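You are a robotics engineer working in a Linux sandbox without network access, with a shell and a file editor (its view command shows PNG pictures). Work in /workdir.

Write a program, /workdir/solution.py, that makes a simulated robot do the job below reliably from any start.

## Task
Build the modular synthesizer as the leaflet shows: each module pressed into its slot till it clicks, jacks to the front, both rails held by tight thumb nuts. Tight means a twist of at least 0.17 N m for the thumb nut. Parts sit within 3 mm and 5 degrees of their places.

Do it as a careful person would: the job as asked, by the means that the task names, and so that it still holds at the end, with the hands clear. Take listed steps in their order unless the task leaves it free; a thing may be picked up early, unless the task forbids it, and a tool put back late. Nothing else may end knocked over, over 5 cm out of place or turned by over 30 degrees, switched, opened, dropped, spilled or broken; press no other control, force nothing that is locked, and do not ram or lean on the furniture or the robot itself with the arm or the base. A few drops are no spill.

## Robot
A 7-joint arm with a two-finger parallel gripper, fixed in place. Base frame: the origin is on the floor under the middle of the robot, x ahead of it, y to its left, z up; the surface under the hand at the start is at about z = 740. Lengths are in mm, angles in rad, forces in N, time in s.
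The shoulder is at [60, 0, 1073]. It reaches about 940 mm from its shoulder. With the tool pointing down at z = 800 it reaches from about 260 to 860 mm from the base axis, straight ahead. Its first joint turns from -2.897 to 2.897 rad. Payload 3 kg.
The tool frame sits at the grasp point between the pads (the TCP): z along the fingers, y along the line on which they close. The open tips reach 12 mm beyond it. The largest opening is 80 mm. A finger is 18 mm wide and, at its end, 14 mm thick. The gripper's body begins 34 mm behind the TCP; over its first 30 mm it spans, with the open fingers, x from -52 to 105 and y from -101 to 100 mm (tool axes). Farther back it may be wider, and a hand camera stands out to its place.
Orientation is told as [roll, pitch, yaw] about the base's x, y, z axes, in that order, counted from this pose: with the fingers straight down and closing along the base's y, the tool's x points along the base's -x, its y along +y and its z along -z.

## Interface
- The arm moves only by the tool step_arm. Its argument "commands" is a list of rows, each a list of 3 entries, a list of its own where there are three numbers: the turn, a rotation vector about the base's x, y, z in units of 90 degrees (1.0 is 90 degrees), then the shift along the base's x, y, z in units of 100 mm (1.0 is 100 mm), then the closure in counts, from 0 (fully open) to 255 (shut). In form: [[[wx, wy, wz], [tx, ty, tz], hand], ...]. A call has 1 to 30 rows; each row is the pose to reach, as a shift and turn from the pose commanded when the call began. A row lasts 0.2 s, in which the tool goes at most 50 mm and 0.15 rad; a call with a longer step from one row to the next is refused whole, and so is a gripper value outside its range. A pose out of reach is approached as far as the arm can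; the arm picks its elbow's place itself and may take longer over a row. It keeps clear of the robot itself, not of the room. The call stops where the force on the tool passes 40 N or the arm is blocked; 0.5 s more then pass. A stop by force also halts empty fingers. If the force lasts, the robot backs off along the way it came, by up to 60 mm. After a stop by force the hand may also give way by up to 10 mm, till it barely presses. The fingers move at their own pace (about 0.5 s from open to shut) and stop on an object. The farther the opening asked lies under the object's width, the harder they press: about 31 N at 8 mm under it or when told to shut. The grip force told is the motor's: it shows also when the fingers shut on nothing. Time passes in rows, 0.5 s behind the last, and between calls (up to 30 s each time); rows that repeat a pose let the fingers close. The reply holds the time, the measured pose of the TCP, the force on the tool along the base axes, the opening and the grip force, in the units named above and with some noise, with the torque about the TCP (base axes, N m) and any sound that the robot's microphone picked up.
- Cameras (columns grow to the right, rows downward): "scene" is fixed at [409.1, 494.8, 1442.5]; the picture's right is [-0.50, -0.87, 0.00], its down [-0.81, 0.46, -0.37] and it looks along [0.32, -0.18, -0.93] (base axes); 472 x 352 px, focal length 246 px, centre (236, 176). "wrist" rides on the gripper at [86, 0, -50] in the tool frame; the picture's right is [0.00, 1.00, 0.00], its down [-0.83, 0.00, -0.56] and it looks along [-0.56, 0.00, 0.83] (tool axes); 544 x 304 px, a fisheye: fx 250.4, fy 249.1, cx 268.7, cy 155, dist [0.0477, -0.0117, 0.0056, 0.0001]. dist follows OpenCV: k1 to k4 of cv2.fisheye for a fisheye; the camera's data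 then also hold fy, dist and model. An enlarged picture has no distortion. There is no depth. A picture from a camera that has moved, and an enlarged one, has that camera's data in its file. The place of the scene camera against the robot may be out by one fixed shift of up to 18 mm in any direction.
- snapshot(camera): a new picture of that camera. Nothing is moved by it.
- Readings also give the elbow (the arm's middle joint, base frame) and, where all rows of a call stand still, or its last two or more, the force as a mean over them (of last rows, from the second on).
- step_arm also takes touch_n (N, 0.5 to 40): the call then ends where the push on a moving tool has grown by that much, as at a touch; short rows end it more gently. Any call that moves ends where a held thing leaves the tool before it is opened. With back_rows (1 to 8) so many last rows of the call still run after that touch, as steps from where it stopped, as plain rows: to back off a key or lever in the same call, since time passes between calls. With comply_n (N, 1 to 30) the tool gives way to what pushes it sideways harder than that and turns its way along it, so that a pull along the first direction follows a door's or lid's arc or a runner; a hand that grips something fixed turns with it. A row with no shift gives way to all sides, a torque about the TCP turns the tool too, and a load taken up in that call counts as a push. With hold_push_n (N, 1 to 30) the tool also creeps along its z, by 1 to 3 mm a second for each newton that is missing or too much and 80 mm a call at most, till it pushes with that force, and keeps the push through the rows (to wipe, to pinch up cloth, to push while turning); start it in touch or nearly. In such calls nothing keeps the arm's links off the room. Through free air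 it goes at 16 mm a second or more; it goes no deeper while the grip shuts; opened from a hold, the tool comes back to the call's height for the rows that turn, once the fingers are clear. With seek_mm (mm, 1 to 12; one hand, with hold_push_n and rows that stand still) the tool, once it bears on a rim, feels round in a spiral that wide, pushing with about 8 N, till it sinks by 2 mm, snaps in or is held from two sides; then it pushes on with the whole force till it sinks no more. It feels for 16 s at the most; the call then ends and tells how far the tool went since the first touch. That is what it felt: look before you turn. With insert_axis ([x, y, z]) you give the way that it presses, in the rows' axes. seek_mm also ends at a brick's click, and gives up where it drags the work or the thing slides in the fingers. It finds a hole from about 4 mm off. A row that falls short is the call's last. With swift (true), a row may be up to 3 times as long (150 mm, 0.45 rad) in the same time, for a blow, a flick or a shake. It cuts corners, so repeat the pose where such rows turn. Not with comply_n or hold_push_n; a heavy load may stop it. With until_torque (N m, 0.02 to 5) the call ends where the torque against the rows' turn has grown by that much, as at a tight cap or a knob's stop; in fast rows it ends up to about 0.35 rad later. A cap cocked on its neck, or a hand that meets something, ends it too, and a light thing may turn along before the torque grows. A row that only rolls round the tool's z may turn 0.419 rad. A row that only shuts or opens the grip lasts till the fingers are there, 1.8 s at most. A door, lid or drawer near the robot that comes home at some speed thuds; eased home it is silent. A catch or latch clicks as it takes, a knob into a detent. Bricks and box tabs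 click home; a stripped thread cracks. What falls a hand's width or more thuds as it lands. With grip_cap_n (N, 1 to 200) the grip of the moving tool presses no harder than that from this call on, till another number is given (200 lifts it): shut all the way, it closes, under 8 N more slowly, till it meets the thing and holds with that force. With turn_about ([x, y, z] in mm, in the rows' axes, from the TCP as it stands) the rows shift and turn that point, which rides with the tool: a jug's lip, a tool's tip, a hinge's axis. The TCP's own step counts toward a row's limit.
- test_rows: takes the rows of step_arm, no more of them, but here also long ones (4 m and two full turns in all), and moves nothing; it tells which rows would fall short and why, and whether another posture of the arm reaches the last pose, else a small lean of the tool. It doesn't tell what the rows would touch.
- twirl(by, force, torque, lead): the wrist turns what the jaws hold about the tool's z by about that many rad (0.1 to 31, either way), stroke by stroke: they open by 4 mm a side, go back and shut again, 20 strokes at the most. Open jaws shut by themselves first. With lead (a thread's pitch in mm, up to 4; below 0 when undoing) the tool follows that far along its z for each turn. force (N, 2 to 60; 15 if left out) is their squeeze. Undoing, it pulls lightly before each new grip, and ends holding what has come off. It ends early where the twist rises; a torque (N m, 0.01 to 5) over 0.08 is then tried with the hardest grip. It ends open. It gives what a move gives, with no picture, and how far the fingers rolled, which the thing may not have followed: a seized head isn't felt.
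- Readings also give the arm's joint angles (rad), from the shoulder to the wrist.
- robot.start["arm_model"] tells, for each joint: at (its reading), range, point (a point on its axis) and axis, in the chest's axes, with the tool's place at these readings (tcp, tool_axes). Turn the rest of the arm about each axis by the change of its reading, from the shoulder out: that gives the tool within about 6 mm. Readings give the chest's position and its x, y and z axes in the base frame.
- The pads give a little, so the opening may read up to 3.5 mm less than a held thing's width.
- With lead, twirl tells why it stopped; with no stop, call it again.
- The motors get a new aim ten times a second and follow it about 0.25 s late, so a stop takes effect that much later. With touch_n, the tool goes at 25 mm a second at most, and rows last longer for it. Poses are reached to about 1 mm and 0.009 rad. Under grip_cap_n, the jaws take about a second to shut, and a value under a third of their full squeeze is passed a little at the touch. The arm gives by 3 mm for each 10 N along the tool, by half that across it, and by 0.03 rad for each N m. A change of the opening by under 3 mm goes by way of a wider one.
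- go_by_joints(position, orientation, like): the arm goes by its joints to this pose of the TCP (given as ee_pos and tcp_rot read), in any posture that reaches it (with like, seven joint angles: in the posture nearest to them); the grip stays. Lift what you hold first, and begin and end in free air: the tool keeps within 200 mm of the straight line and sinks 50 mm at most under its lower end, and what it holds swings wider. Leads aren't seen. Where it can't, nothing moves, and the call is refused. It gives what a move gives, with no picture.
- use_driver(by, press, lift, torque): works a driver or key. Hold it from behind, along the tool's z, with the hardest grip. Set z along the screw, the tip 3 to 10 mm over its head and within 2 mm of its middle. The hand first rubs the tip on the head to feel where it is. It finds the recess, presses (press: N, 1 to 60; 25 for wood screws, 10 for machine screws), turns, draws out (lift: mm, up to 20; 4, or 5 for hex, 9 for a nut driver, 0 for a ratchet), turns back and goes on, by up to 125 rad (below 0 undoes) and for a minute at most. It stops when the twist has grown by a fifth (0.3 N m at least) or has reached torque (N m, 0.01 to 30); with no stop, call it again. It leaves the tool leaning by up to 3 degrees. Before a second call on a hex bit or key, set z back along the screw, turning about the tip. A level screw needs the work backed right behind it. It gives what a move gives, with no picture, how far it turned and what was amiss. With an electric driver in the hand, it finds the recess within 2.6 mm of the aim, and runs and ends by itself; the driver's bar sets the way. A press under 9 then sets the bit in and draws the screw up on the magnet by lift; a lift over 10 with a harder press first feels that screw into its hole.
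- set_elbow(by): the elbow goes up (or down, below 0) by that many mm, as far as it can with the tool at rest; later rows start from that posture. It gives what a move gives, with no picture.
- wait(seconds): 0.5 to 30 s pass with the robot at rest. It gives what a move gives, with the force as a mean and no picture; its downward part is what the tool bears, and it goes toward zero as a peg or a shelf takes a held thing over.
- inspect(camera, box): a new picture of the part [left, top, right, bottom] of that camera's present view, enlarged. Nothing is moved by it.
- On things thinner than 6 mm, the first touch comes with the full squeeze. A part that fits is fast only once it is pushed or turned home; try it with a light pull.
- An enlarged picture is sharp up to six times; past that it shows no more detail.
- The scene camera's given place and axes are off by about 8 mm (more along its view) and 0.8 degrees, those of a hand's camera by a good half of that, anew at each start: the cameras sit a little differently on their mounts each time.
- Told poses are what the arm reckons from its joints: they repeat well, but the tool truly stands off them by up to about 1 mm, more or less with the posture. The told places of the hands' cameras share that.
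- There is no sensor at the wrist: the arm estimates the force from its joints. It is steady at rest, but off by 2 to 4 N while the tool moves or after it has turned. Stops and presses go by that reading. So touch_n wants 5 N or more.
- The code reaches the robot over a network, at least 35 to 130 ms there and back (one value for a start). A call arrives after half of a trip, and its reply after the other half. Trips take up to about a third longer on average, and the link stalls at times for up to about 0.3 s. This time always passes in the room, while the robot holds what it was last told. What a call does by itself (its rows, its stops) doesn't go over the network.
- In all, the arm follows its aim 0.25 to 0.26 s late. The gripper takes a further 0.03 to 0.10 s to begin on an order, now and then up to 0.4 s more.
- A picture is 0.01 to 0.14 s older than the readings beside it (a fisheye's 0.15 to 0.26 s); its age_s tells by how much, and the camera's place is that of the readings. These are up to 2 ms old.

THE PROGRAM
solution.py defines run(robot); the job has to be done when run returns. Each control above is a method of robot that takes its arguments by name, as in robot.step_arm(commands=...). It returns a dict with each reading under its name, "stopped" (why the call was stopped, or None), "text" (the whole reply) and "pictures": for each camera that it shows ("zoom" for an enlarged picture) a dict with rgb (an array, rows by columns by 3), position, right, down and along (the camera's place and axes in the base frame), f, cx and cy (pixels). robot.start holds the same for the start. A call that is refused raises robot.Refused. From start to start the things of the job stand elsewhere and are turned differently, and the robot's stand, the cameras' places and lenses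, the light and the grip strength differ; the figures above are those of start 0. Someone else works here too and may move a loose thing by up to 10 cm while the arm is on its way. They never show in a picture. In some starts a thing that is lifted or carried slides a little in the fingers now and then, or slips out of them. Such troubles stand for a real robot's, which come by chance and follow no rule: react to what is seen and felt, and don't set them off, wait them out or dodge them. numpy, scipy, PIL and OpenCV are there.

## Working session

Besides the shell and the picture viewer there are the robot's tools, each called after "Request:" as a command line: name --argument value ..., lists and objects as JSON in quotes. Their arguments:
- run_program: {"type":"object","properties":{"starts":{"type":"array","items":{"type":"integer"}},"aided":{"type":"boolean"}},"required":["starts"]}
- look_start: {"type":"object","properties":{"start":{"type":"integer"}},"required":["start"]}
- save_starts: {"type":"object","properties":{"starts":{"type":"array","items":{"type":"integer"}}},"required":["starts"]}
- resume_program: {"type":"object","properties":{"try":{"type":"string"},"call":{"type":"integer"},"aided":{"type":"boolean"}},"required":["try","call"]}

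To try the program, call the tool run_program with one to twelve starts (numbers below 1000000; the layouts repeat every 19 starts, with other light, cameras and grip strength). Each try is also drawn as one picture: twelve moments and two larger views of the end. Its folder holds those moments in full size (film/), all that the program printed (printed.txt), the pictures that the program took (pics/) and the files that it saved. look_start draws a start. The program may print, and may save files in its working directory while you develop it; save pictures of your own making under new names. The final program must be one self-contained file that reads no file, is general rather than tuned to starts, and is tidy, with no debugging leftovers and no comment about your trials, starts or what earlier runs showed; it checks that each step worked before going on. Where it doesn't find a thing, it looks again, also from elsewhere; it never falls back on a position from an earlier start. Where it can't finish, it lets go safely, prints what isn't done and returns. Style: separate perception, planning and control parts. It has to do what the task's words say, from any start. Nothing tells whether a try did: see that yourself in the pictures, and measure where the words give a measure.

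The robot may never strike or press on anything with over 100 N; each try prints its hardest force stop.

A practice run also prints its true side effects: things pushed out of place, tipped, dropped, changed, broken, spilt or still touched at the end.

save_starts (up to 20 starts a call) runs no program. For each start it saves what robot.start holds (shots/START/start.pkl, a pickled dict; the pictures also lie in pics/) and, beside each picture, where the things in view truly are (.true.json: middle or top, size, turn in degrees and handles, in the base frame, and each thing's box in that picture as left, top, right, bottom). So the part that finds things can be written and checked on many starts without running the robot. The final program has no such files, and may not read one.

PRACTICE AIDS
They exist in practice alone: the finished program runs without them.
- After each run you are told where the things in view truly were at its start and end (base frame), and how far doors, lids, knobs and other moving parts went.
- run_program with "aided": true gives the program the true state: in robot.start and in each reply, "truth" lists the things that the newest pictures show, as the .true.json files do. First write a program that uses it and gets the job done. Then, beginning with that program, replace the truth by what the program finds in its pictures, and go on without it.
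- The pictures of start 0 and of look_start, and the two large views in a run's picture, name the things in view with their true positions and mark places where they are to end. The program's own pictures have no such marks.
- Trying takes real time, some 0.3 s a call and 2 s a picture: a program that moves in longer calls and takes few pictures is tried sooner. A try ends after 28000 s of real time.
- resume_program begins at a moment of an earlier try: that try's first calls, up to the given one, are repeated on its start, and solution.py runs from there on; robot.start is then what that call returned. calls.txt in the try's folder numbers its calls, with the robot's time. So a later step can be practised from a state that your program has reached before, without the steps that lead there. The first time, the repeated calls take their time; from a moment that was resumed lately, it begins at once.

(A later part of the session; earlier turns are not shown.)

```bash
cd /workdir && wc -l src/* dev/*.py && cat src/10_geometry.py src/20_shape.py
```

```text
   150 src/10_geometry.py
   148 src/20_shape.py
   155 src/30_vision.py
   289 src/32_search.py
   112 src/34_bench.py
   198 src/40_planning.py
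   130 src/50_control.py
   392 src/60_task.py
    40 dev/base.py
    11 dev/build.py
    37 dev/cal0.py
    25 dev/common.py
    22 dev/conv.py
    45 dev/dims.py
     3 dev/env.py
    49 dev/hooks.py
    14 dev/mont.py
    15 dev/pk.py
    73 dev/refine.py
    20 dev/t1.py
    12 dev/t2.py
    29 dev/t3.py
    19 dev/t4.py
    12 dev/t5.py
    11 dev/t6.py
    68 dev/tri.py
  2079 total
import contextlib
import functools
import itertools
import re
from dataclasses import dataclass, field

import cv2
import numpy as np
from scipy.optimize import least_squares
from scipy.spatial.transform import Rotation

# ======================================================================== geometry

X, Y, Z = np.eye(3)
HALF_TURN = np.diag([-1.0, -1.0, 1.0, 1.0])


def pose(position=(0, 0, 0), rotation=None):
    matrix = np.eye(4)
    matrix[:3, 3] = position
    if rotation is not None:
        matrix[:3, :3] = rotation
    return matrix


def turn(vector):
    return Rotation.from_rotvec(vector).as_matrix()


def turn_vector(rotation):
    return Rotation.from_matrix(rotation).as_rotvec()


def inverse(frame):
    return pose(-frame[:3, 3] @ frame[:3, :3], frame[:3, :3].T)


def carry(frame, points):
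    return np.asarray(points, float) @ frame[:3, :3].T + frame[:3, 3]


def shifted(frame, shift):
    return pose(frame[:3, 3] + shift, frame[:3, :3])


def length(vectors):
    return np.linalg.norm(vectors, axis=-1)


def unit(vectors):
    return vectors / np.maximum(length(vectors), 1e-9)[..., None]


def wrap(angle, period=2 * np.pi):
    return (angle + period / 2) % period - period / 2


def heading(frame):
    return np.arctan2(frame[1, 0], frame[0, 0])


def tilt(frame):
    return np.arccos(np.clip(frame[2, 2], -1, 1))


def meeting_point(origins, directions):
    """The point nearest to a bundle of rays (leading axes are batches)."""
    across = np.eye(3) - directions[..., :, None] * directions[..., None, :]
    pull = (across @ origins[..., None]).sum(-3)
    return np.linalg.solve(across.sum(-3) + 1e-9 * np.eye(3), pull)[..., 0]


class Solids:
    """Boxes and upright cylinders in one frame, each as (low corner, high corner, is round)."""

    def __init__(self, pieces):
        low, high, is_round = (np.array(column) for column in zip(*pieces))
        self.centre, self.half, self.round = (low + high) / 2, abs(high - low) / 2, is_round
        self.low, self.high = (self.centre - self.half).min(0), (self.centre + self.half).max(0)

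    def distance(self, points):
        """Signed distance from each point to the nearest piece."""
        offset = abs(points[:, None] - self.centre)
        excess = offset - self.half
        excess[:, self.round, 0] = length(offset[:, self.round, :2]) - self.half[self.round, 0]
        excess[:, self.round, 1] = -1e3
        return (length(np.maximum(excess, 0)) + np.minimum(excess.max(2), 0)).min(1)

    def hide(self, points, eye, grow=0.0):
        """Whether a piece lies between each point and the eye."""
        half = np.maximum(self.half + grow, 0.01)
        start = points[:, None] - self.centre
        way = (eye - points)[:, None] + 1e-9
        first, second = (-half - start) / way, (half - start) / way
        enter, leave = np.minimum(first, second).max(2), np.maximum(first, second).min(2)
        span = (way[..., :2] ** 2).sum(2)
        middle = -(start[..., :2] * way[..., :2]).sum(2) / span
        chord = np.sqrt(np.maximum(middle ** 2 + (half[:, 0] ** 2 - (start[..., :2] ** 2).sum(2)) / span, 0))
        enter = np.where(self.round, np.maximum(enter, middle - chord), enter)
        leave = np.where(self.round, np.minimum(leave, middle + chord), leave)
        return (np.minimum(leave, 1) > np.maximum(enter, 0)).any(1)

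    def skin(self, spacing):
        """Points spread over the pieces' surfaces."""
        clouds = []
        for centre, half, is_round in zip(self.centre, self.half, self.round):
            cube = grid(*(np.linspace(-1, 1, int(np.ceil(2 * h / spacing)) + 1) for h in half))
            cube = cube[abs(cube).max(1) == 1]
            if is_round:
                cube[:, :2] = unit(cube[:, :2]) * abs(cube[:, :2]).max(1, keepdims=True)
            clouds.append(centre + cube * half)
        return np.vstack(clouds)


def grid(*axes):
    return np.stack(np.meshgrid(*axes, indexing="ij"), -1).reshape(-1, len(axes)).astype(float)


def box(xs, ys, zs):
    """A box from ranges; a single number stands for plus and minus that."""
    ranges = [(-r, r) if np.isscalar(r) else r for r in (xs, ys, zs)]
    return [r[0] for r in ranges], [r[1] for r in ranges], False


def post(x, y, radius, zs):
    return [x - radius, y - radius, zs[0]], [x + radius, y + radius, zs[1]], True


def line(start, end, spacing=4.0):
    """Samples of a straight edge, each a point followed by its tangent."""
    start, way = np.array(start, float), np.subtract(end, start).astype(float)
    count = max(2, round(length(way) / spacing))
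    points = start + way * ((np.arange(count) + 0.5) / count)[:, None]
    return np.c_[points, np.tile(unit(way), (count, 1))]


def loop(corners, spacing=4.0):
    return np.vstack([line(a, b, spacing) for a, b in zip(corners, corners[1:] + corners[:1])])


def rectangle(xs, ys, z, spacing=4.0):
    (x0, y0, _), (x1, y1, _), _ = box(xs, ys, z)
    return loop([(x0, y0, z), (x1, y0, z), (x1, y1, z), (x0, y1, z)], spacing)


def ring(x, y, radius, z, count):
    angle = (np.arange(count) + 0.5) * 2 * np.pi / count
    cos, sin, zero = np.cos(angle), np.sin(angle), np.zeros(count)
    return np.c_[x + radius * cos, y + radius * sin, zero + z, -sin, cos, zero]


# ======================================================================== the kit and the hand

SIDES = (1, -1)
TABLE_HEIGHT = 740.0
BOARD_THICKNESS = 14.0
LEAFLET_ORDER = ("oscillator", "noise", "filter", "envelope", "delay", "output")
SLOT_PITCH, SLOT_FLOOR, SLOT_RIM = 39.0, 8.2, 49.5
CHEEK_TOP, STUD_X, STUD_Y, STUD_TOP = 52.6, 66.0, 128.0, 72.8
PANEL_TOP, KNOB_TOP, KNOB_WIDTH = 44.1, 63.4, 20.0
RAIL_WIDTH, RAIL_THICKNESS, RAIL_REST = 16.0, 8.0, 8.0
NUT_WIDTH, NUT_HEIGHT, THREAD_PITCH, THREAD_TRAVEL = 24.4, 13.0, 1.0, 6.2
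NUT_GRIP, TIGHT_TORQUE = 33, 0.2
FINGERTIP, WIDEST_GAP = 12.0, 80.0
KIT = {**dict.fromkeys(LEAFLET_ORDER, 1), "rail": 2, "nut": 4}
CLICKS = {"snap", "click"}


@dataclass
class Shape:
    """A rigid thing: its bulk, the edges that show on it, and a few of them to search with."""
    solids: Solids
    edges: np.ndarray = None
    posts: list = field(default_factory=list)
    sketch: np.ndarray = None
    long_edges: list = field(default_factory=list)

    def outline(self, eye):
        """The edge samples that can be seen from the eye, flanks of cylinders included."""
        samples = [self.edges]
        for low, high, _ in self.posts:
            axis = np.add(low, high) * [0.5, 0.5, 0]
            radius, toward = (high[0] - low[0]) / 2, (eye - axis) * [1, 1, 0]
            if length(toward) > 2 * radius:
                for side in SIDES:
                    flank = axis + turn(Z * side * np.arccos(radius / length(toward))) @ unit(toward) * radius
                    samples.append(line(flank + Z * low[2], flank + Z * high[2], 2.5))
        samples = np.vstack(samples)
        return samples[~self.solids.hide(samples[:, :3], eye, -0.3)]


@dataclass(eq=False)
class Thing:
    name: str
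    shape: Shape
    frame: np.ndarray
    match: float = 0.0

    @property
    def middle(self):
        return carry(self.frame, (self.shape.solids.low + self.shape.solids.high) / 2)


def module_shape(trimmer_ys):
    """Origin under the body, x from the jacks toward the name, z along the big knob."""
    under = PANEL_TOP - 2.2
    posts = [post(0, 0, KNOB_WIDTH / 2, (PANEL_TOP, KNOB_TOP))]
    posts += [post(36, y, 4.75, (PANEL_TOP, 50.3)) for y in trimmer_ys]
    jacks = [post(-46, 9 * side, 4.4, (PANEL_TOP, 47.4)) for side in SIDES]
    edges = [rectangle(66.5, 19, PANEL_TOP, 2.5), rectangle(66.5, 19, under, 5), rectangle(49.5, 16.3, 0, 8),
             ring(0, 0, 10, KNOB_TOP, 24), ring(0, 0, 10, PANEL_TOP, 24), rectangle((2.6, 10), 1, KNOB_TOP, 2)]
    edges += [ring(36, y, 4.75, z, 10) for y in trimmer_ys for z in (PANEL_TOP, 50.3)]
    sketch = [rectangle(66.5, 19, PANEL_TOP, 13), ring(0, 0, 10, KNOB_TOP, 8), ring(0, 0, 10, PANEL_TOP, 6)]
    for side in SIDES:
        flank = 16.3 * side
        edges += [ring(-46, 9 * side, 1.75, 47.4, 10), ring(-46, 9 * side, 4.1, 47.4, 6),
                  loop([(-40, flank, 8), (40, flank, 8), (40, flank, 34), (-40, flank, 34)], 8)]
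        edges += [line((49.5 * end, flank, 0), (49.5 * end, flank, under), 8) for end in SIDES]
        sketch.append(ring(-46, 9 * side, 4.1, 47.4, 3))
    solids = Solids([box(49.5, 16.3, (0, under + 1)), box(66.5, 19, (under, PANEL_TOP))] + posts + jacks)
    return Shape(solids, np.vstack(edges), posts, np.vstack(sketch), [(66.5, 19 * s, PANEL_TOP) for s in SIDES])


def case_shape():
    """Origin under the middle, x toward the back, y toward the first slot."""
    top = CHEEK_TOP - 0.2
    studs = [post(STUD_X * a, STUD_Y * b, 2.8, (top, STUD_TOP)) for a in SIDES for b in SIDES]
    pieces = [box(78, 119, (0, SLOT_FLOOR))] + studs
    edges = [loop([(-78, -80.6, 18.7), (-78, 80.6, 18.7), (-78, 80.6, 39.7), (-78, -80.6, 39.7)], 10)]
    sketch = []
    for side in SIDES:
        cheek = (117.3 * side, 139.4 * side)
        pieces += [box(77.2, cheek, (0, top)), box((50.7 * side, 78 * side), 119, (0, SLOT_RIM))]
        edges += [rectangle(77.1, cheek, top)] + [ring(STUD_X * a, STUD_Y * side, 2.2, STUD_TOP, 8) for a in SIDES]
        edges += [line((x * side, -117, SLOT_RIM), (x * side, 117, SLOT_RIM)) for x in (50.7, 78)]
        sketch += [rectangle(77.1, cheek, top, 25), line((50.7 * side, -117, SLOT_RIM), (50.7 * side, 117, SLOT_RIM), 40)]
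    for y in (np.arange(5) - 2) * SLOT_PITCH:
        pieces.append(box(52, (y - 2.5, y + 2.5), (0, 46.4)))
        edges += [line((-50, y + 2.5 * side, 46.4), (50, y + 2.5 * side, 46.4), 10) for side in SIDES]
        sketch.append(line((-50, y, 48), (50, y, 48), 50))
    edges += [rectangle(30, (y - 4, y + 4), SLOT_FLOOR + 0.1) for y in (np.arange(6) - 2.5) * SLOT_PITCH]
    long_edges = [(77, y * side, top) for y in (117.3, 139.4) for side in SIDES]
    return Shape(Solids(pieces), np.vstack(edges), studs, np.vstack(sketch), long_edges)


def board_shape():
    """The kit board with its blocks and rail rests, and the table under it, in the case's frame."""
    pieces = [box((-202, 98), 380, (-BOARD_THICKNESS - 1, 0)), box(900, 1200, (-200, -BOARD_THICKNESS))]
    for a, b in itertools.product(SIDES, SIDES):
        pieces += [box((79 * a, 89 * a), (100 * b, 129 * b), (0, 12)), box((37 * a, 66 * a), (141 * b, 151 * b), (0, 12))]
    return Shape(Solids(pieces + [box((-194, -106), (85 * side, 95 * side), (0, 8)) for side in SIDES]))


def rail_shape():
    """Origin in the middle, x along the rail, z along its holes."""
    half = RAIL_THICKNESS / 2
    edges = [rectangle(140, 7.85, half * side, 6) for side in SIDES]
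    edges += [ring(STUD_Y * end, 0, 3.6, half * side, 14) for end in SIDES for side in SIDES]
    edges += [line((140 * end, -7, half * side), (140 * end, 7, half * side), 3) for end in SIDES for side in SIDES]
    sketch = [rectangle(140, 7.85, half, 28)] + [ring(STUD_Y * end, 0, 3.6, half, 5) for end in SIDES]
    return Shape(Solids([box(140, RAIL_WIDTH / 2, half)]), np.vstack(edges), [], np.vstack(sketch),
                 [(140, 7.85 * side, half) for side in SIDES])


def nut_shape():
    """Origin under the collar, z along the thread."""
    radius = NUT_WIDTH / 2
    knurl = post(0, 0, radius, (4, NUT_HEIGHT))
    edges = [ring(0, 0, radius, NUT_HEIGHT, 36), ring(0, 0, radius, 4, 36),
             ring(0, 0, 2.8, NUT_HEIGHT, 14), ring(0, 0, 2.8, 0, 14)]
    sketch = [ring(0, 0, radius, NUT_HEIGHT, 12), ring(0, 0, radius, 4, 8), ring(0, 0, 2.8, NUT_HEIGHT, 4)]
    return Shape(Solids([knurl, post(0, 0, 7, (0, 5))]), np.vstack(edges), [knurl], np.vstack(sketch))


def finger_solids(gap):
    """The two fingers in the tool's frame."""
    stages = (((-6, FINGERTIP), 0, 14.5), ((-16, -6), 7, 20), ((-23, -16), 10, 24), ((-38, -23), 12, 27))
    return Solids([box(9, (side * (gap / 2 + inner), side * (gap / 2 + outer)), zs)
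                   for side in SIDES for zs, inner, outer in stages])


CASE, BOARD, RAIL, NUT, ANY_MODULE = case_shape(), board_shape(), rail_shape(), nut_shape(), module_shape(())
MODULES = {name: module_shape((9, -9) if name in ("oscillator", "filter", "envelope") else (0,))
           for name in LEAFLET_ORDER}
LEAFLET = Shape(Solids([box((-2, 120), 270, (-30, 290))]))
PALM = Solids([box(22, 103, (-75, -37)), box((-53, -22), 17, (-80, -42)), box((74, 116), 15, (-90, -43)),
               box((22, 74), 15, (-95, -65)), post(0, 0, 48, (-230, -75))])


def room_for(points, things, enough=25.0):
    """The least distance from the points to the things, told up to enough."""
    least = enough
    for thing in things:
        solids, local = thing.shape.solids, carry(inverse(thing.frame), points)
        near = local[((local > solids.low - max(least, 0)) & (local < solids.high + max(least, 0))).all(1)]
        if len(near):
            least = min(least, solids.distance(near).min())
    return least
```

```bash
cd /workdir && cat src/30_vision.py src/32_search.py
```

```text
# ======================================================================== perception

def sample(image, pixels):
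    """The image's values at sub-pixel places."""
    flat = pixels.reshape(-1, 2).astype(np.float32)
    padded = np.resize(flat, (len(flat) // 1024 + 1, 1024, 2))
    values = cv2.remap(image, padded, None, cv2.INTER_LINEAR, borderMode=cv2.BORDER_REPLICATE)
    return values.reshape(-1, image.shape[2])[:len(flat)].reshape(*pixels.shape[:-1], image.shape[2])


class View:
    """A picture of the wrist camera, with the pose and opening of the hand that took it."""

    DIRECTIONS = 12

    def __init__(self, picture, tool, gap, mount):
        self.rgb = np.ascontiguousarray(picture["rgb"], np.uint8)
        self.size = np.array(self.rgb.shape[1::-1])
        self.focal = np.array([picture["f"], picture.get("fy", picture["f"])], float)
        self.centre = np.array([picture["cx"], picture["cy"]]) - 0.5
        self.fisheye = picture.get("dist")
        axes = np.c_[picture["right"], picture["down"], picture["along"]]
        self.told = pose(picture["position"], turn(turn_vector(axes)))
        self.tool, self.gap = tool, gap
        self.set_mount(mount)
        shade = np.log(cv2.GaussianBlur(self.rgb.astype(np.float32), (0, 0), 0.7) + 20)
        self.slopes = [cv2.Scharr(shade, -1, *order) / 32 for order in ((1, 0), (0, 1))]
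        self._nearness = None

    def set_mount(self, mount):
        self.frame = self.told @ mount
        self.eye = self.frame[:3, 3]

    def project(self, points):
        local = (points - self.eye) @ self.frame[:3, :3]
        flat = local[..., :2] / np.maximum(local[..., 2:], 1.0)
        if self.fisheye is not None:
            radius = np.maximum(length(flat), 1e-9)
            angle = np.arctan(radius)
            flat = flat * (angle * np.polyval([*self.fisheye[::-1], 1], angle ** 2) / radius)[..., None]
        return flat * self.focal + self.centre

    def local_rays(self, pixels):
        flat = (np.reshape(pixels, (-1, 2)) - self.centre) / self.focal
        if self.fisheye is not None and len(flat):
            flat = cv2.fisheye.undistortPoints(flat[None], np.eye(3), np.array(self.fisheye, float))[0]
        return unit(np.c_[flat, np.ones(len(flat))]).reshape(*np.shape(pixels)[:-1], 3)

    def at_height(self, pixels, z):
        """Where the pixels' rays meet the level z."""
        rays = self.local_rays(pixels) @ self.frame[:3, :3].T
        return self.eye + rays * ((z - self.eye[2]) / np.minimum(rays[..., 2], -0.02))[..., None]

    def contains(self, pixels, border=3):
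        return ((pixels > border) & (pixels < self.size - 1 - border)).all(-1)

    def sees(self, points, others=()):
        """Whether the points are in the picture, with no finger or other thing before them."""
        seen = self.contains(self.project(points))
        screens = [(finger_solids(self.gap), self.tool, 0.7)] + [(o.shape.solids, o.frame, -0.7) for o in others]
        for solids, frame, grow in screens:
            back = inverse(frame)
            seen[seen] = ~solids.hide(carry(back, points[seen]), carry(back, self.eye), grow)
        return seen

    def edges_across(self, pixels, normals, reach):
        """Offsets and qualities of the picture's edges along each normal."""
        steps = np.arange(-reach - 1, reach + 2.0)
        places = pixels[:, None] + steps[:, None] * normals[:, None]
        slope_x, slope_y = (sample(slope, places) for slope in self.slopes)
        nx, ny = normals[:, :1, None], normals[:, 1:, None]
        across, along = length(slope_x * nx + slope_y * ny), length(slope_y * nx - slope_x * ny)
        before, middle, after = across[:, :-2], across[:, 1:-1], across[:, 2:]
        peak = (middle > before) & (middle >= after)
        offsets = steps[1:-1] + peak * 0.5 * (after - before) / np.maximum(2 * middle - before - after, 1e-6)
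        contrast = np.maximum(middle - 1.5 * along[:, 1:-1] - 0.008, 0)
        return offsets, peak * contrast / (contrast + 0.04)

    def nearness(self):
        """For each edge direction, a half-size map of how near such an edge is."""
        if self._nearness is None:
            slope_x, slope_y = self.slopes
            thin = cv2.Canny(*((slope * 2000).astype(np.int16) for slope in self.slopes), 25, 60, L2gradient=True) > 0
            angle = 0.5 * np.arctan2(2 * (slope_x * slope_y).sum(2), (slope_x ** 2 - slope_y ** 2).sum(2))
            layers = []
            for index in range(self.DIRECTIONS):
                alike = thin & (abs(wrap(angle + np.pi / 2 - index * np.pi / self.DIRECTIONS, np.pi)) < 0.27)
                far = cv2.distanceTransform((~alike).astype(np.uint8), cv2.DIST_L2, 3)[::2, ::2]
                near = np.exp(-0.5 * (np.minimum(far, 50) / (self.focal[0] / 110)) ** 2).astype(np.float32)
                layers.append(near - 0.7 * cv2.GaussianBlur(near, (0, 0), 10))
            self._nearness = np.array(layers)
        return self._nearness

    def edge_support(self, points, tangents):
        """How well picture edges back each edge sample; 0 outside the picture."""
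        pixels = self.project(points)
        way = self.project(points + tangents) - pixels
        layer = np.rint(np.arctan2(way[..., 1], way[..., 0]) * self.DIRECTIONS / np.pi).astype(int) % self.DIRECTIONS
        cell = np.rint(np.clip(pixels, 0, self.size - 2) / 2).astype(int)
        inside = self.contains(pixels)
        return self.nearness()[layer, cell[..., 1], cell[..., 0]] * inside, inside

    def segments(self, shortest):
        """Straight edges of the picture, as pairs of pixels."""
        shade = np.log(self.rgb + np.float32(20)) * 97 - 290
        found = [np.zeros((0, 2, 2))]
        for channel in (0, 2):
            lines = cv2.createLineSegmentDetector().detect(shade[..., channel].clip(0, 255).astype(np.uint8))[0]
            if lines is not None:
                found.append(lines.reshape(-1, 2, 2))
        found = np.vstack(found)
        return found[length(found[:, 1] - found[:, 0]) > shortest * self.focal[0]]


ANY_WAY = (20, 20, 20, 0.3, 0.3, 0.3)
UPRIGHT = (20, 20, 20, 1e-5, 1e-5, 0.3)
LEVEL = (20, 20, 1.0, 1e-5, 1e-5, 0.3)
NEARBY = (1, 1, 1, 1e-5, 1e-5, 0.01)
GOOD_MATCH, POOR_MATCH = 0.42, 0.3


def edge_evidence(shape, frame, view, others, reach):
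    """For each visible edge sample: its pixel shift per change of pose, and the picture edges near it."""
    samples = shape.outline(carry(inverse(frame), view.eye))
    points, tangents = carry(frame, samples[:, :3]), samples[:, 3:] @ frame[:3, :3].T
    seen = view.contains(view.project(points)) if others is None else view.sees(points, others)
    seen &= length(np.cross(unit(points - view.eye), tangents)) > 0.25
    points, pixels = points[seen], view.project(points[seen])
    normals = unit(view.project(points + 0.1 * tangents[seen]) - pixels)[:, ::-1] * [1, -1]
    gain = np.stack([((view.project(points + 0.1 * axis) - pixels) * normals).sum(1) * 10 for axis in (X, Y, Z)], 1)
    return (np.c_[gain, np.cross(points - frame[:3, 3], gain)], *view.edges_across(pixels, normals, reach))


def fit(shape, frame, views, others=(), freedom=ANY_WAY, spreads=(4, 2, 1), least_seen=0.45):
    """Pulls a pose onto the pictures' edges; gives it with the share of its outline that is matched.

    freedom tells how far the pose may plausibly move along and about the base axes."""
    start, stiffness = frame, np.diag(1 / np.square(freedom))
    for spread in spreads:
        evidence = [edge_evidence(shape, frame, view, others, round(2.5 * spread + 1)) for view in views]
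        gain, offsets, quality = (np.vstack(column) for column in zip(*evidence))
        if len(gain) < 12:
            return frame, 0.0
        drift = np.r_[frame[:3, 3] - start[:3, 3], turn_vector(frame[:3, :3] @ start[:3, :3].T)]
        change = np.zeros(6)
        for width in spread * np.geomspace(1, 0.55, 8):
            weight = quality ** 2 * np.exp(-0.5 * ((offsets - (gain @ change)[:, None]) / width) ** 2)
            weight /= (weight.sum(1, keepdims=True) + 0.15) * (4 + width ** 2)
            change = np.linalg.solve(gain.T * weight.sum(1) @ gain + stiffness,
                                     gain.T @ (weight * offsets).sum(1) - stiffness @ drift)
        frame = pose(frame[:3, 3] + change[:3], turn(change[3:]) @ frame[:3, :3])
    slack = 0.8 + 0.2 * length(gain[:, :3])[:, None]
    matched = (quality * np.exp(-0.5 * ((offsets - (gain @ change)[:, None]) / slack) ** 2)).max(1)
    return frame, matched.sum() / max(len(matched), least_seen * len(shape.edges))


def matched_rays(views):
    """Features seen in two views each: the views' numbers and the two rays in the camera's frame."""
    detector = cv2.SIFT_create(1500, contrastThreshold=0.02, enable_precise_upscale=True)
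    features = {}
    for number, view in enumerate(views):
        keys, marks = detector.detectAndCompute(view.rgb, None)
        if len(keys) > 2:
            features[number] = view.local_rays([key.pt for key in keys]), np.sqrt(marks / marks.sum(1, keepdims=True))
    numbers, rays = [], []
    for first, second in itertools.combinations(features, 2):
        for best, next_best in cv2.BFMatcher().knnMatch(features[first][1], features[second][1], 2):
            if best.distance < 0.75 * next_best.distance:
                numbers.append((first, second))
                rays.append((features[first][0][best.queryIdx], features[second][0][best.trainIdx]))
    return np.array(numbers, int).reshape(-1, 2), np.reshape(rays, (-1, 2, 3))


def pads_in_camera(views):
    """Where the point between the open pads lies in the camera's frame."""
    gap, edges = np.median([view.gap for view in views]), []
    for side in SIDES:
        inner, seam, outer = (side * (gap / 2 + depth) for depth in (0.5, 9, 14.05))
        edges += [line((x, inner, z), (x, seam, z), 1) for x, z in ((-9, -5.4), (9, -5.4), (9, 9.3))]
        edges += [line((9, seam, -5), (9, seam, 9), 1), line((9, outer, -3.4), (9, outer, 7.3), 2)]
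    pads = Shape(Solids([box(1, 1, (99, 100))]), np.vstack(edges))
    shifts = grid(*[np.arange(-12, 12.1, 1)] * 3)
    support = sum(view.edge_support(carry(view.tool, pads.edges[::2, :3] + shifts[:, None]),
                                    pads.edges[::2, 3:] @ view.tool[:3, :3].T)[0].sum(1) for view in views)
    start = pose(shifts[support.argmax()])
    fits = [fit(pads, view.tool @ start, [view], None, (2, 2, 2, 1e-4, 1e-4, 1e-4), (2, 1))[0] for view in views]
    return np.median([carry(inverse(view.frame), frame[:3, 3]) for view, frame in zip(views, fits)], 0)


def calibrate(views):
    """Finds how the camera sits on its mount; gives that and the scene points that showed it."""
    numbers, rays = matched_rays(views)
    tools = np.array([view.tool for view in views])
    in_tool = np.array([inverse(view.tool) @ view.told for view in views])
    tcp = np.mean([inverse(camera)[:3, 3] for camera in in_tool], 0)
    doubts = np.repeat([(5, 0.01)] + [(0.5, 0.001)] * len(views), 3, axis=1)

    def errors(guess):
        """The mount's error, then that of the arm's told pose in each view."""
        return np.array([pose(row[:3], turn(row[3:])) for row in guess.reshape(-1, 6) * doubts])

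    def cross(guess):
        mount, *slips = errors(guess)
        cameras = (tools @ slips @ in_tool @ mount)[numbers]
        eyes, ways = cameras[..., :3, 3], (cameras[..., :3, :3] @ rays[..., None])[..., 0]
        normal, points = np.cross(ways[:, 0], ways[:, 1]), meeting_point(eyes, ways)
        depths = ((points[:, None] - eyes) * ways).sum(2)
        miss = ((eyes[:, 1] - eyes[:, 0]) * unit(normal)).sum(1) / length(depths) * 400
        return miss, points, (depths.min(1) > 120) & (depths.max(1) < 700) & (length(normal) > 0.12)

    def solve(guess, scale, pads=None):
        def residuals(trial):
            pinned = [] if pads is None else 10 * (carry(errors(trial)[0], pads) - tcp)
            miss = cross(trial)[0] / scale
            return np.r_[np.sign(miss) * scale * np.sqrt(np.log1p(miss ** 2)), trial, pinned]
        guess = least_squares(residuals, guess, max_nfev=12).x
        for view in views:
            view.set_mount(errors(guess)[0])
        return guess

    guess = np.zeros(doubts.size)
    miss, _, sound = cross(guess)
    numbers, rays = numbers[sound & (abs(miss) < 14)], rays[sound & (abs(miss) < 14)]
    if len(numbers) < 40:
        return None, None
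    guess = solve(guess, 2)
    for scale in (1, 0.6):
        guess = solve(guess, scale, pads_in_camera(views))
    miss, points, _ = cross(guess)
    return errors(guess)[0], points[abs(miss) < 1.5]


def find_leaflet(points, case):
    """The leaflet's page as a slab, from the scene points that stand up behind the case."""
    local = carry(inverse(case.frame), points)
    local = local[(local[:, 0] > 100) & (local[:, 0] < 400) & (local[:, 2] > 15)]
    terms, best = np.c_[np.ones(len(local)), local[:, 1:]], np.zeros(len(local), bool)
    picks = np.random.default_rng(0).integers(0, len(local), (200, 3)) if len(local) else []
    for three in picks:
        on_page = abs(terms @ np.linalg.lstsq(terms[three], local[three, 0])[0] - local[:, 0]) < 4
        best = max(best, on_page, key=np.sum)
    if best.sum() < 25:
        return None
    foot, skew, lean = np.linalg.lstsq(terms[best], local[best, 0])[0]
    middle = np.mean(np.percentile(local[best, 1], (1, 99)))
    behind, across = unit(np.array([1, -skew, -lean])), unit(np.array([skew, 1, 0]))
    page = pose((foot + skew * middle, middle, 0), np.c_[behind, across, np.cross(behind, across)])
    return Thing("leaflet", LEAFLET, case.frame @ page)


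def level_lines(views, z):
    """The pictures' straight edges, taken to lie at the height z."""
    return np.vstack([view.at_height(view.segments(0.06), z) for view in views])


def spatial_lines(views, floor):
    """The pictures' straight edges, each placed in space where the other pictures back it best."""
    heights = grid(*[floor + np.arange(-12, 120, 4)] * 2)
    shares = np.linspace(0.05, 0.95, 8)[:, None]
    found = [np.zeros((0, 2, 3))]
    for view in views:
        for segment in view.segments(0.09):
            ends = view.at_height(segment[None], heights)
            way = (ends[:, 1] - ends[:, 0])[:, None]
            points = ends[:, :1] + shares * way
            support = sum(other.edge_support(points, unit(way))[0].mean(1).clip(0) ** 2
                          for other in views if other is not view)
            if support.max() > 0.5:
                found.append(ends[[(support + 0.05 * (heights[:, 0] == heights[:, 1])).argmax()]])
    return np.vstack(found)


def poses_along(shape, lines, rolls):
    """All poses that lay one of the shape's long edges on one of the lines."""
    half = shape.long_edges[0][0]
    spans = length(lines[:, 1] - lines[:, 0])
    lines = lines[(spans > 0.35 * half) & (spans < 2 * half + 15)]
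    _, distinct = np.unique(np.rint(np.sort(lines, 1).reshape(-1, 6) / 6), axis=0, return_index=True)
    frames = [np.zeros((0, 4, 4))]
    for start, end in lines[distinct]:
        along = unit(end - start)
        across = unit(np.cross(Z, along))
        rotations = np.c_[along, across, np.cross(along, across)] @ turn(np.outer(rolls, X))
        slack = max(half - length(end - start) / 2, 0)
        slides = np.linspace(-slack, slack, int(slack / 2) + 1)
        anchors = np.array([(x, y, z) for _, y, z in shape.long_edges for x in slides])
        batch = np.tile(np.eye(4), (len(rotations), len(anchors), 1, 1))
        batch[..., :3, :3] = rotations[:, None]
        batch[..., :3, 3] = (start + end) / 2 - anchors @ rotations.transpose(0, 2, 1)
        frames.append(batch.reshape(-1, 4, 4))
    return np.vstack(frames)


def likeliest(shape, frames, views, count):
    """The distinct poses whose sketch the pictures back best."""
    def support(frames, sketch):
        axes = frames[:, :3, :3].transpose(0, 2, 1).astype(np.float32)
        points, tangents = sketch[:, :3] @ axes + frames[:, None, :3, 3], sketch[:, 3:] @ axes
        backing, inside = np.sum([np.mean(view.edge_support(points, tangents), 2) for view in views], 0)
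        return backing / (inside + 0.5)

    if not len(frames):
        return []
    for sketch, kept in ((shape.sketch[::3], 20000), (shape.sketch, 4000)):
        scores = np.concatenate([support(batch, sketch) for batch in np.array_split(frames, len(frames) // 5000 + 1)])
        frames = frames[np.argsort(-scores)[:kept]]
    chosen = []
    while len(frames) and len(chosen) < count:
        chosen.append(frames[0])
        alike = (length(frames[:, :3, 3] - frames[0, :3, 3]) < 9) & (frames[:, :3, 2] @ frames[0, :3, 2] > 0.9)
        frames = frames[~alike]
    return chosen


def distinct(things, apart):
    """The best matched of the things, with none nearer to another than apart."""
    kept = []
    for thing in sorted(things, key=lambda t: -t.match):
        if all(length(thing.middle - other.middle) > apart for other in kept):
            kept.append(thing)
    return kept


def colour_at(points, views, others=()):
    """The logarithm of the middle colour that the views show at the points."""
    colours = np.vstack([sample(view.rgb, view.project(points))[view.sees(points, others)] for view in views])
    return np.log(np.median(colours, 0) + 8.0) if len(colours) else np.full(3, np.nan)


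def find_case(view):
    """The empty case in a first, uncalibrated picture, its front toward the robot."""
    found = []
    for error in (-10, 0, 10):
        lines = level_lines([view], TABLE_HEIGHT + BOARD_THICKNESS + CHEEK_TOP + error)
        lines = lines[length(lines[:, 0] - view.eye) < 700]
        for frame in likeliest(CASE, poses_along(CASE, lines, [0]), [view], 4):
            frame = frame @ HALF_TURN if frame[:2, 0] @ frame[:2, 3] < 0 else frame
            found.append(Thing("case", CASE, *fit(CASE, frame, [view], (), (20, 20, 10, 1e-5, 1e-5, 0.3))))
    whole = [case for case in found if view.sees(carry(case.frame, CASE.sketch[:, :3])).mean() > 0.6]
    return max(whole, key=lambda case: case.match, default=None)


PANEL_HUES = {"oscillator": (1.0, -0.06), "filter": (0.17, -0.99), "envelope": (-0.6, 0.8), "delay": (-0.83, -0.55)}


def module_name(frame, views, others):
    """Which module it is, by the colours of its panel and knob; None if they fit no module."""
    others = [*others, Thing("module", ANY_MODULE, frame)]
    spots = grid((-62, -56, -28, -22, 22, 27, 45, 62), (-15, -8, 0, 8, 15), [PANEL_TOP])
    panel = colour_at(carry(frame, spots), views, others)
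    knob = colour_at(carry(frame, grid((-7, -4, -1), (-5, 0, 5), [KNOB_TOP])), views, others)
    hue, knob_lighter = panel[::2] - panel[1], knob.mean() - panel.mean()
    if knob_lighter > 0.3 and length(hue) < 0.4:
        return "noise"
    if length(hue) > 0.18:
        return max(PANEL_HUES, key=lambda name: hue @ PANEL_HUES[name])
    return "output" if knob_lighter < -0.3 else None


def is_brass(colours):
    red, green, blue = np.moveaxis(colours, -1, 0)
    return ((red + green) / 2 - blue > 0.3) & (red - green > -0.3) & (red - green < 0.45) & (green - blue > red - green)


def level_if_near(thing, views, others, heights):
    """The thing fitted again as lying flat, if it nearly does so at one of the heights."""
    frame = thing.frame
    if tilt(frame) > 0.1 or min(abs(frame[2, 3] - z) for z in heights) > 4:
        return thing
    z = min(heights, key=lambda z: abs(frame[2, 3] - z))
    flat = pose([*frame[:2, 3], z], turn(Z * heading(frame)))
    flat = Thing(thing.name, thing.shape, *fit(thing.shape, flat, views, others, LEVEL, (2, 1)))
    return flat if flat.match > thing.match - 0.05 else thing


def clear_of(frames, shape, others):
    """The poses whose middle is not inside another thing."""
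    middles = frames[:, :3] @ [*(shape.solids.low + shape.solids.high) / 2, 1]
    free = np.ones(len(frames), bool)
    for other in others:
        local = carry(inverse(other.frame), middles)
        near = ((local > other.shape.solids.low - 2) & (local < other.shape.solids.high + 2)).all(1)
        free[near] &= other.shape.solids.distance(local[near]) > 2
    return frames[free]


def find_modules(views, floor, others, fallen=False):
    """Modules that stand on the board; with fallen, those in any attitude."""
    lines = spatial_lines(views, floor) if fallen else level_lines(views, floor + PANEL_TOP)
    frames = poses_along(ANY_MODULE, lines, np.radians(np.arange(-100, 101, 10)) if fallen else [0])
    found = []
    for frame in likeliest(ANY_MODULE, clear_of(np.vstack([frames, frames @ HALF_TURN]), ANY_MODULE, others), views, 24):
        fits = [fit(ANY_MODULE, way, views, others, ANY_WAY if fallen else LEVEL) for way in (frame, frame @ HALF_TURN)]
        frame, match = max(fits, key=lambda result: result[1])
        name = module_name(frame, views, others) if match > GOOD_MATCH - 0.05 else None
        if name:
            found += [Thing(name, MODULES[name], *fit(MODULES[name], way, views, others, ANY_WAY, (2, 1)))
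                      for way in (frame, frame @ HALF_TURN)]
    return [level_if_near(module, views, others, [floor]) for module in distinct(found, 28) if module.match > GOOD_MATCH]


def find_rails(views, floor, others, fallen=False):
    """Rails that lie on their rests; with fallen, those in any attitude."""
    lines = spatial_lines(views, floor) if fallen else level_lines(views, floor + RAIL_REST + RAIL_THICKNESS)
    frames = poses_along(RAIL, lines, np.radians(np.arange(-90, 91, 22.5)) if fallen else [0])
    found = []
    for frame in likeliest(RAIL, clear_of(frames, RAIL, others), views, 30):
        found.append(Thing("rail", RAIL, *fit(RAIL, frame, views, others, ANY_WAY if fallen else LEVEL)))
    if fallen:
        found += [Thing("rail", RAIL, *fit(RAIL, rail.frame @ pose(rotation=turn(X * roll)), views, others))
                  for rail in distinct(found, 10)[:6] for roll in np.radians((45, 90, 135))]
    rails = []
    for rail in distinct(found, 10):
        if rail.frame[2, 2] < 0:
            rail.frame = rail.frame @ pose(rotation=turn(X * np.pi))
        alone = all(length(carry(inverse(other.frame), rail.middle) / (280, 12, 12)) > 1 for other in rails)
        if alone and rail.match > GOOD_MATCH + 0.1:
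            rails.append(rail)
    return [level_if_near(rail, views, others, [floor + RAIL_REST + RAIL_THICKNESS / 2]) for rail in rails]


def find_nuts(views, floor, others, fallen=False):
    """Nuts that lie flat on the board; with fallen, those at any height and in any attitude."""
    heights = floor + (np.arange(-4, 90, 3) if fallen else np.array([NUT_HEIGHT - 1]))
    masks = [is_brass(np.log(cv2.blur(view.rgb, (5, 5)) + 8.0)).astype(np.float32) for view in views]
    masks = [cv2.blur(mask, (15, 15))[..., None] for mask in masks]
    spots = np.vstack([view.at_height(np.argwhere(mask[::3, ::3, 0] > 0.45)[:, None, ::-1] * 3.0, heights).reshape(-1, 3)
                       for view, mask in zip(views, masks)])
    votes = np.array([(sample(mask, view.project(spots))[:, 0] > 0.35) & view.contains(view.project(spots))
                      & (length(spots - view.eye) < 450) for view, mask in zip(views, masks)])
    spots = spots[votes.sum(0) > fallen]
    spots = spots[np.unique(np.rint(spots / 2.5) @ (1e8, 1e4, 1), return_index=True)[1]]
    leans = [np.zeros(3)] + [turn(Z * way) @ X * lean for lean in ((0.5, 1.0, np.pi / 2) if fallen else ())
                             for way in np.arange(0, 6.2, np.pi / 6)]
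    found = []
    for rotation in turn(leans):
        frames = np.tile(pose(rotation=rotation), (len(spots), 1, 1))
        frames[:, :3, 3] = spots - rotation[:, 2] * (NUT_HEIGHT - 1)
        for frame in likeliest(NUT, clear_of(frames, NUT, others), views, 12 if rotation[2, 2] == 1 else 3):
            nut = Thing("nut", NUT, *fit(NUT, frame, views, others, ANY_WAY if fallen else LEVEL))
            if nut.match > GOOD_MATCH + 0.1:
                found.append(nut)
    return [level_if_near(nut, views, others, [floor, floor - BOARD_THICKNESS]) for nut in distinct(found, 18)]
```

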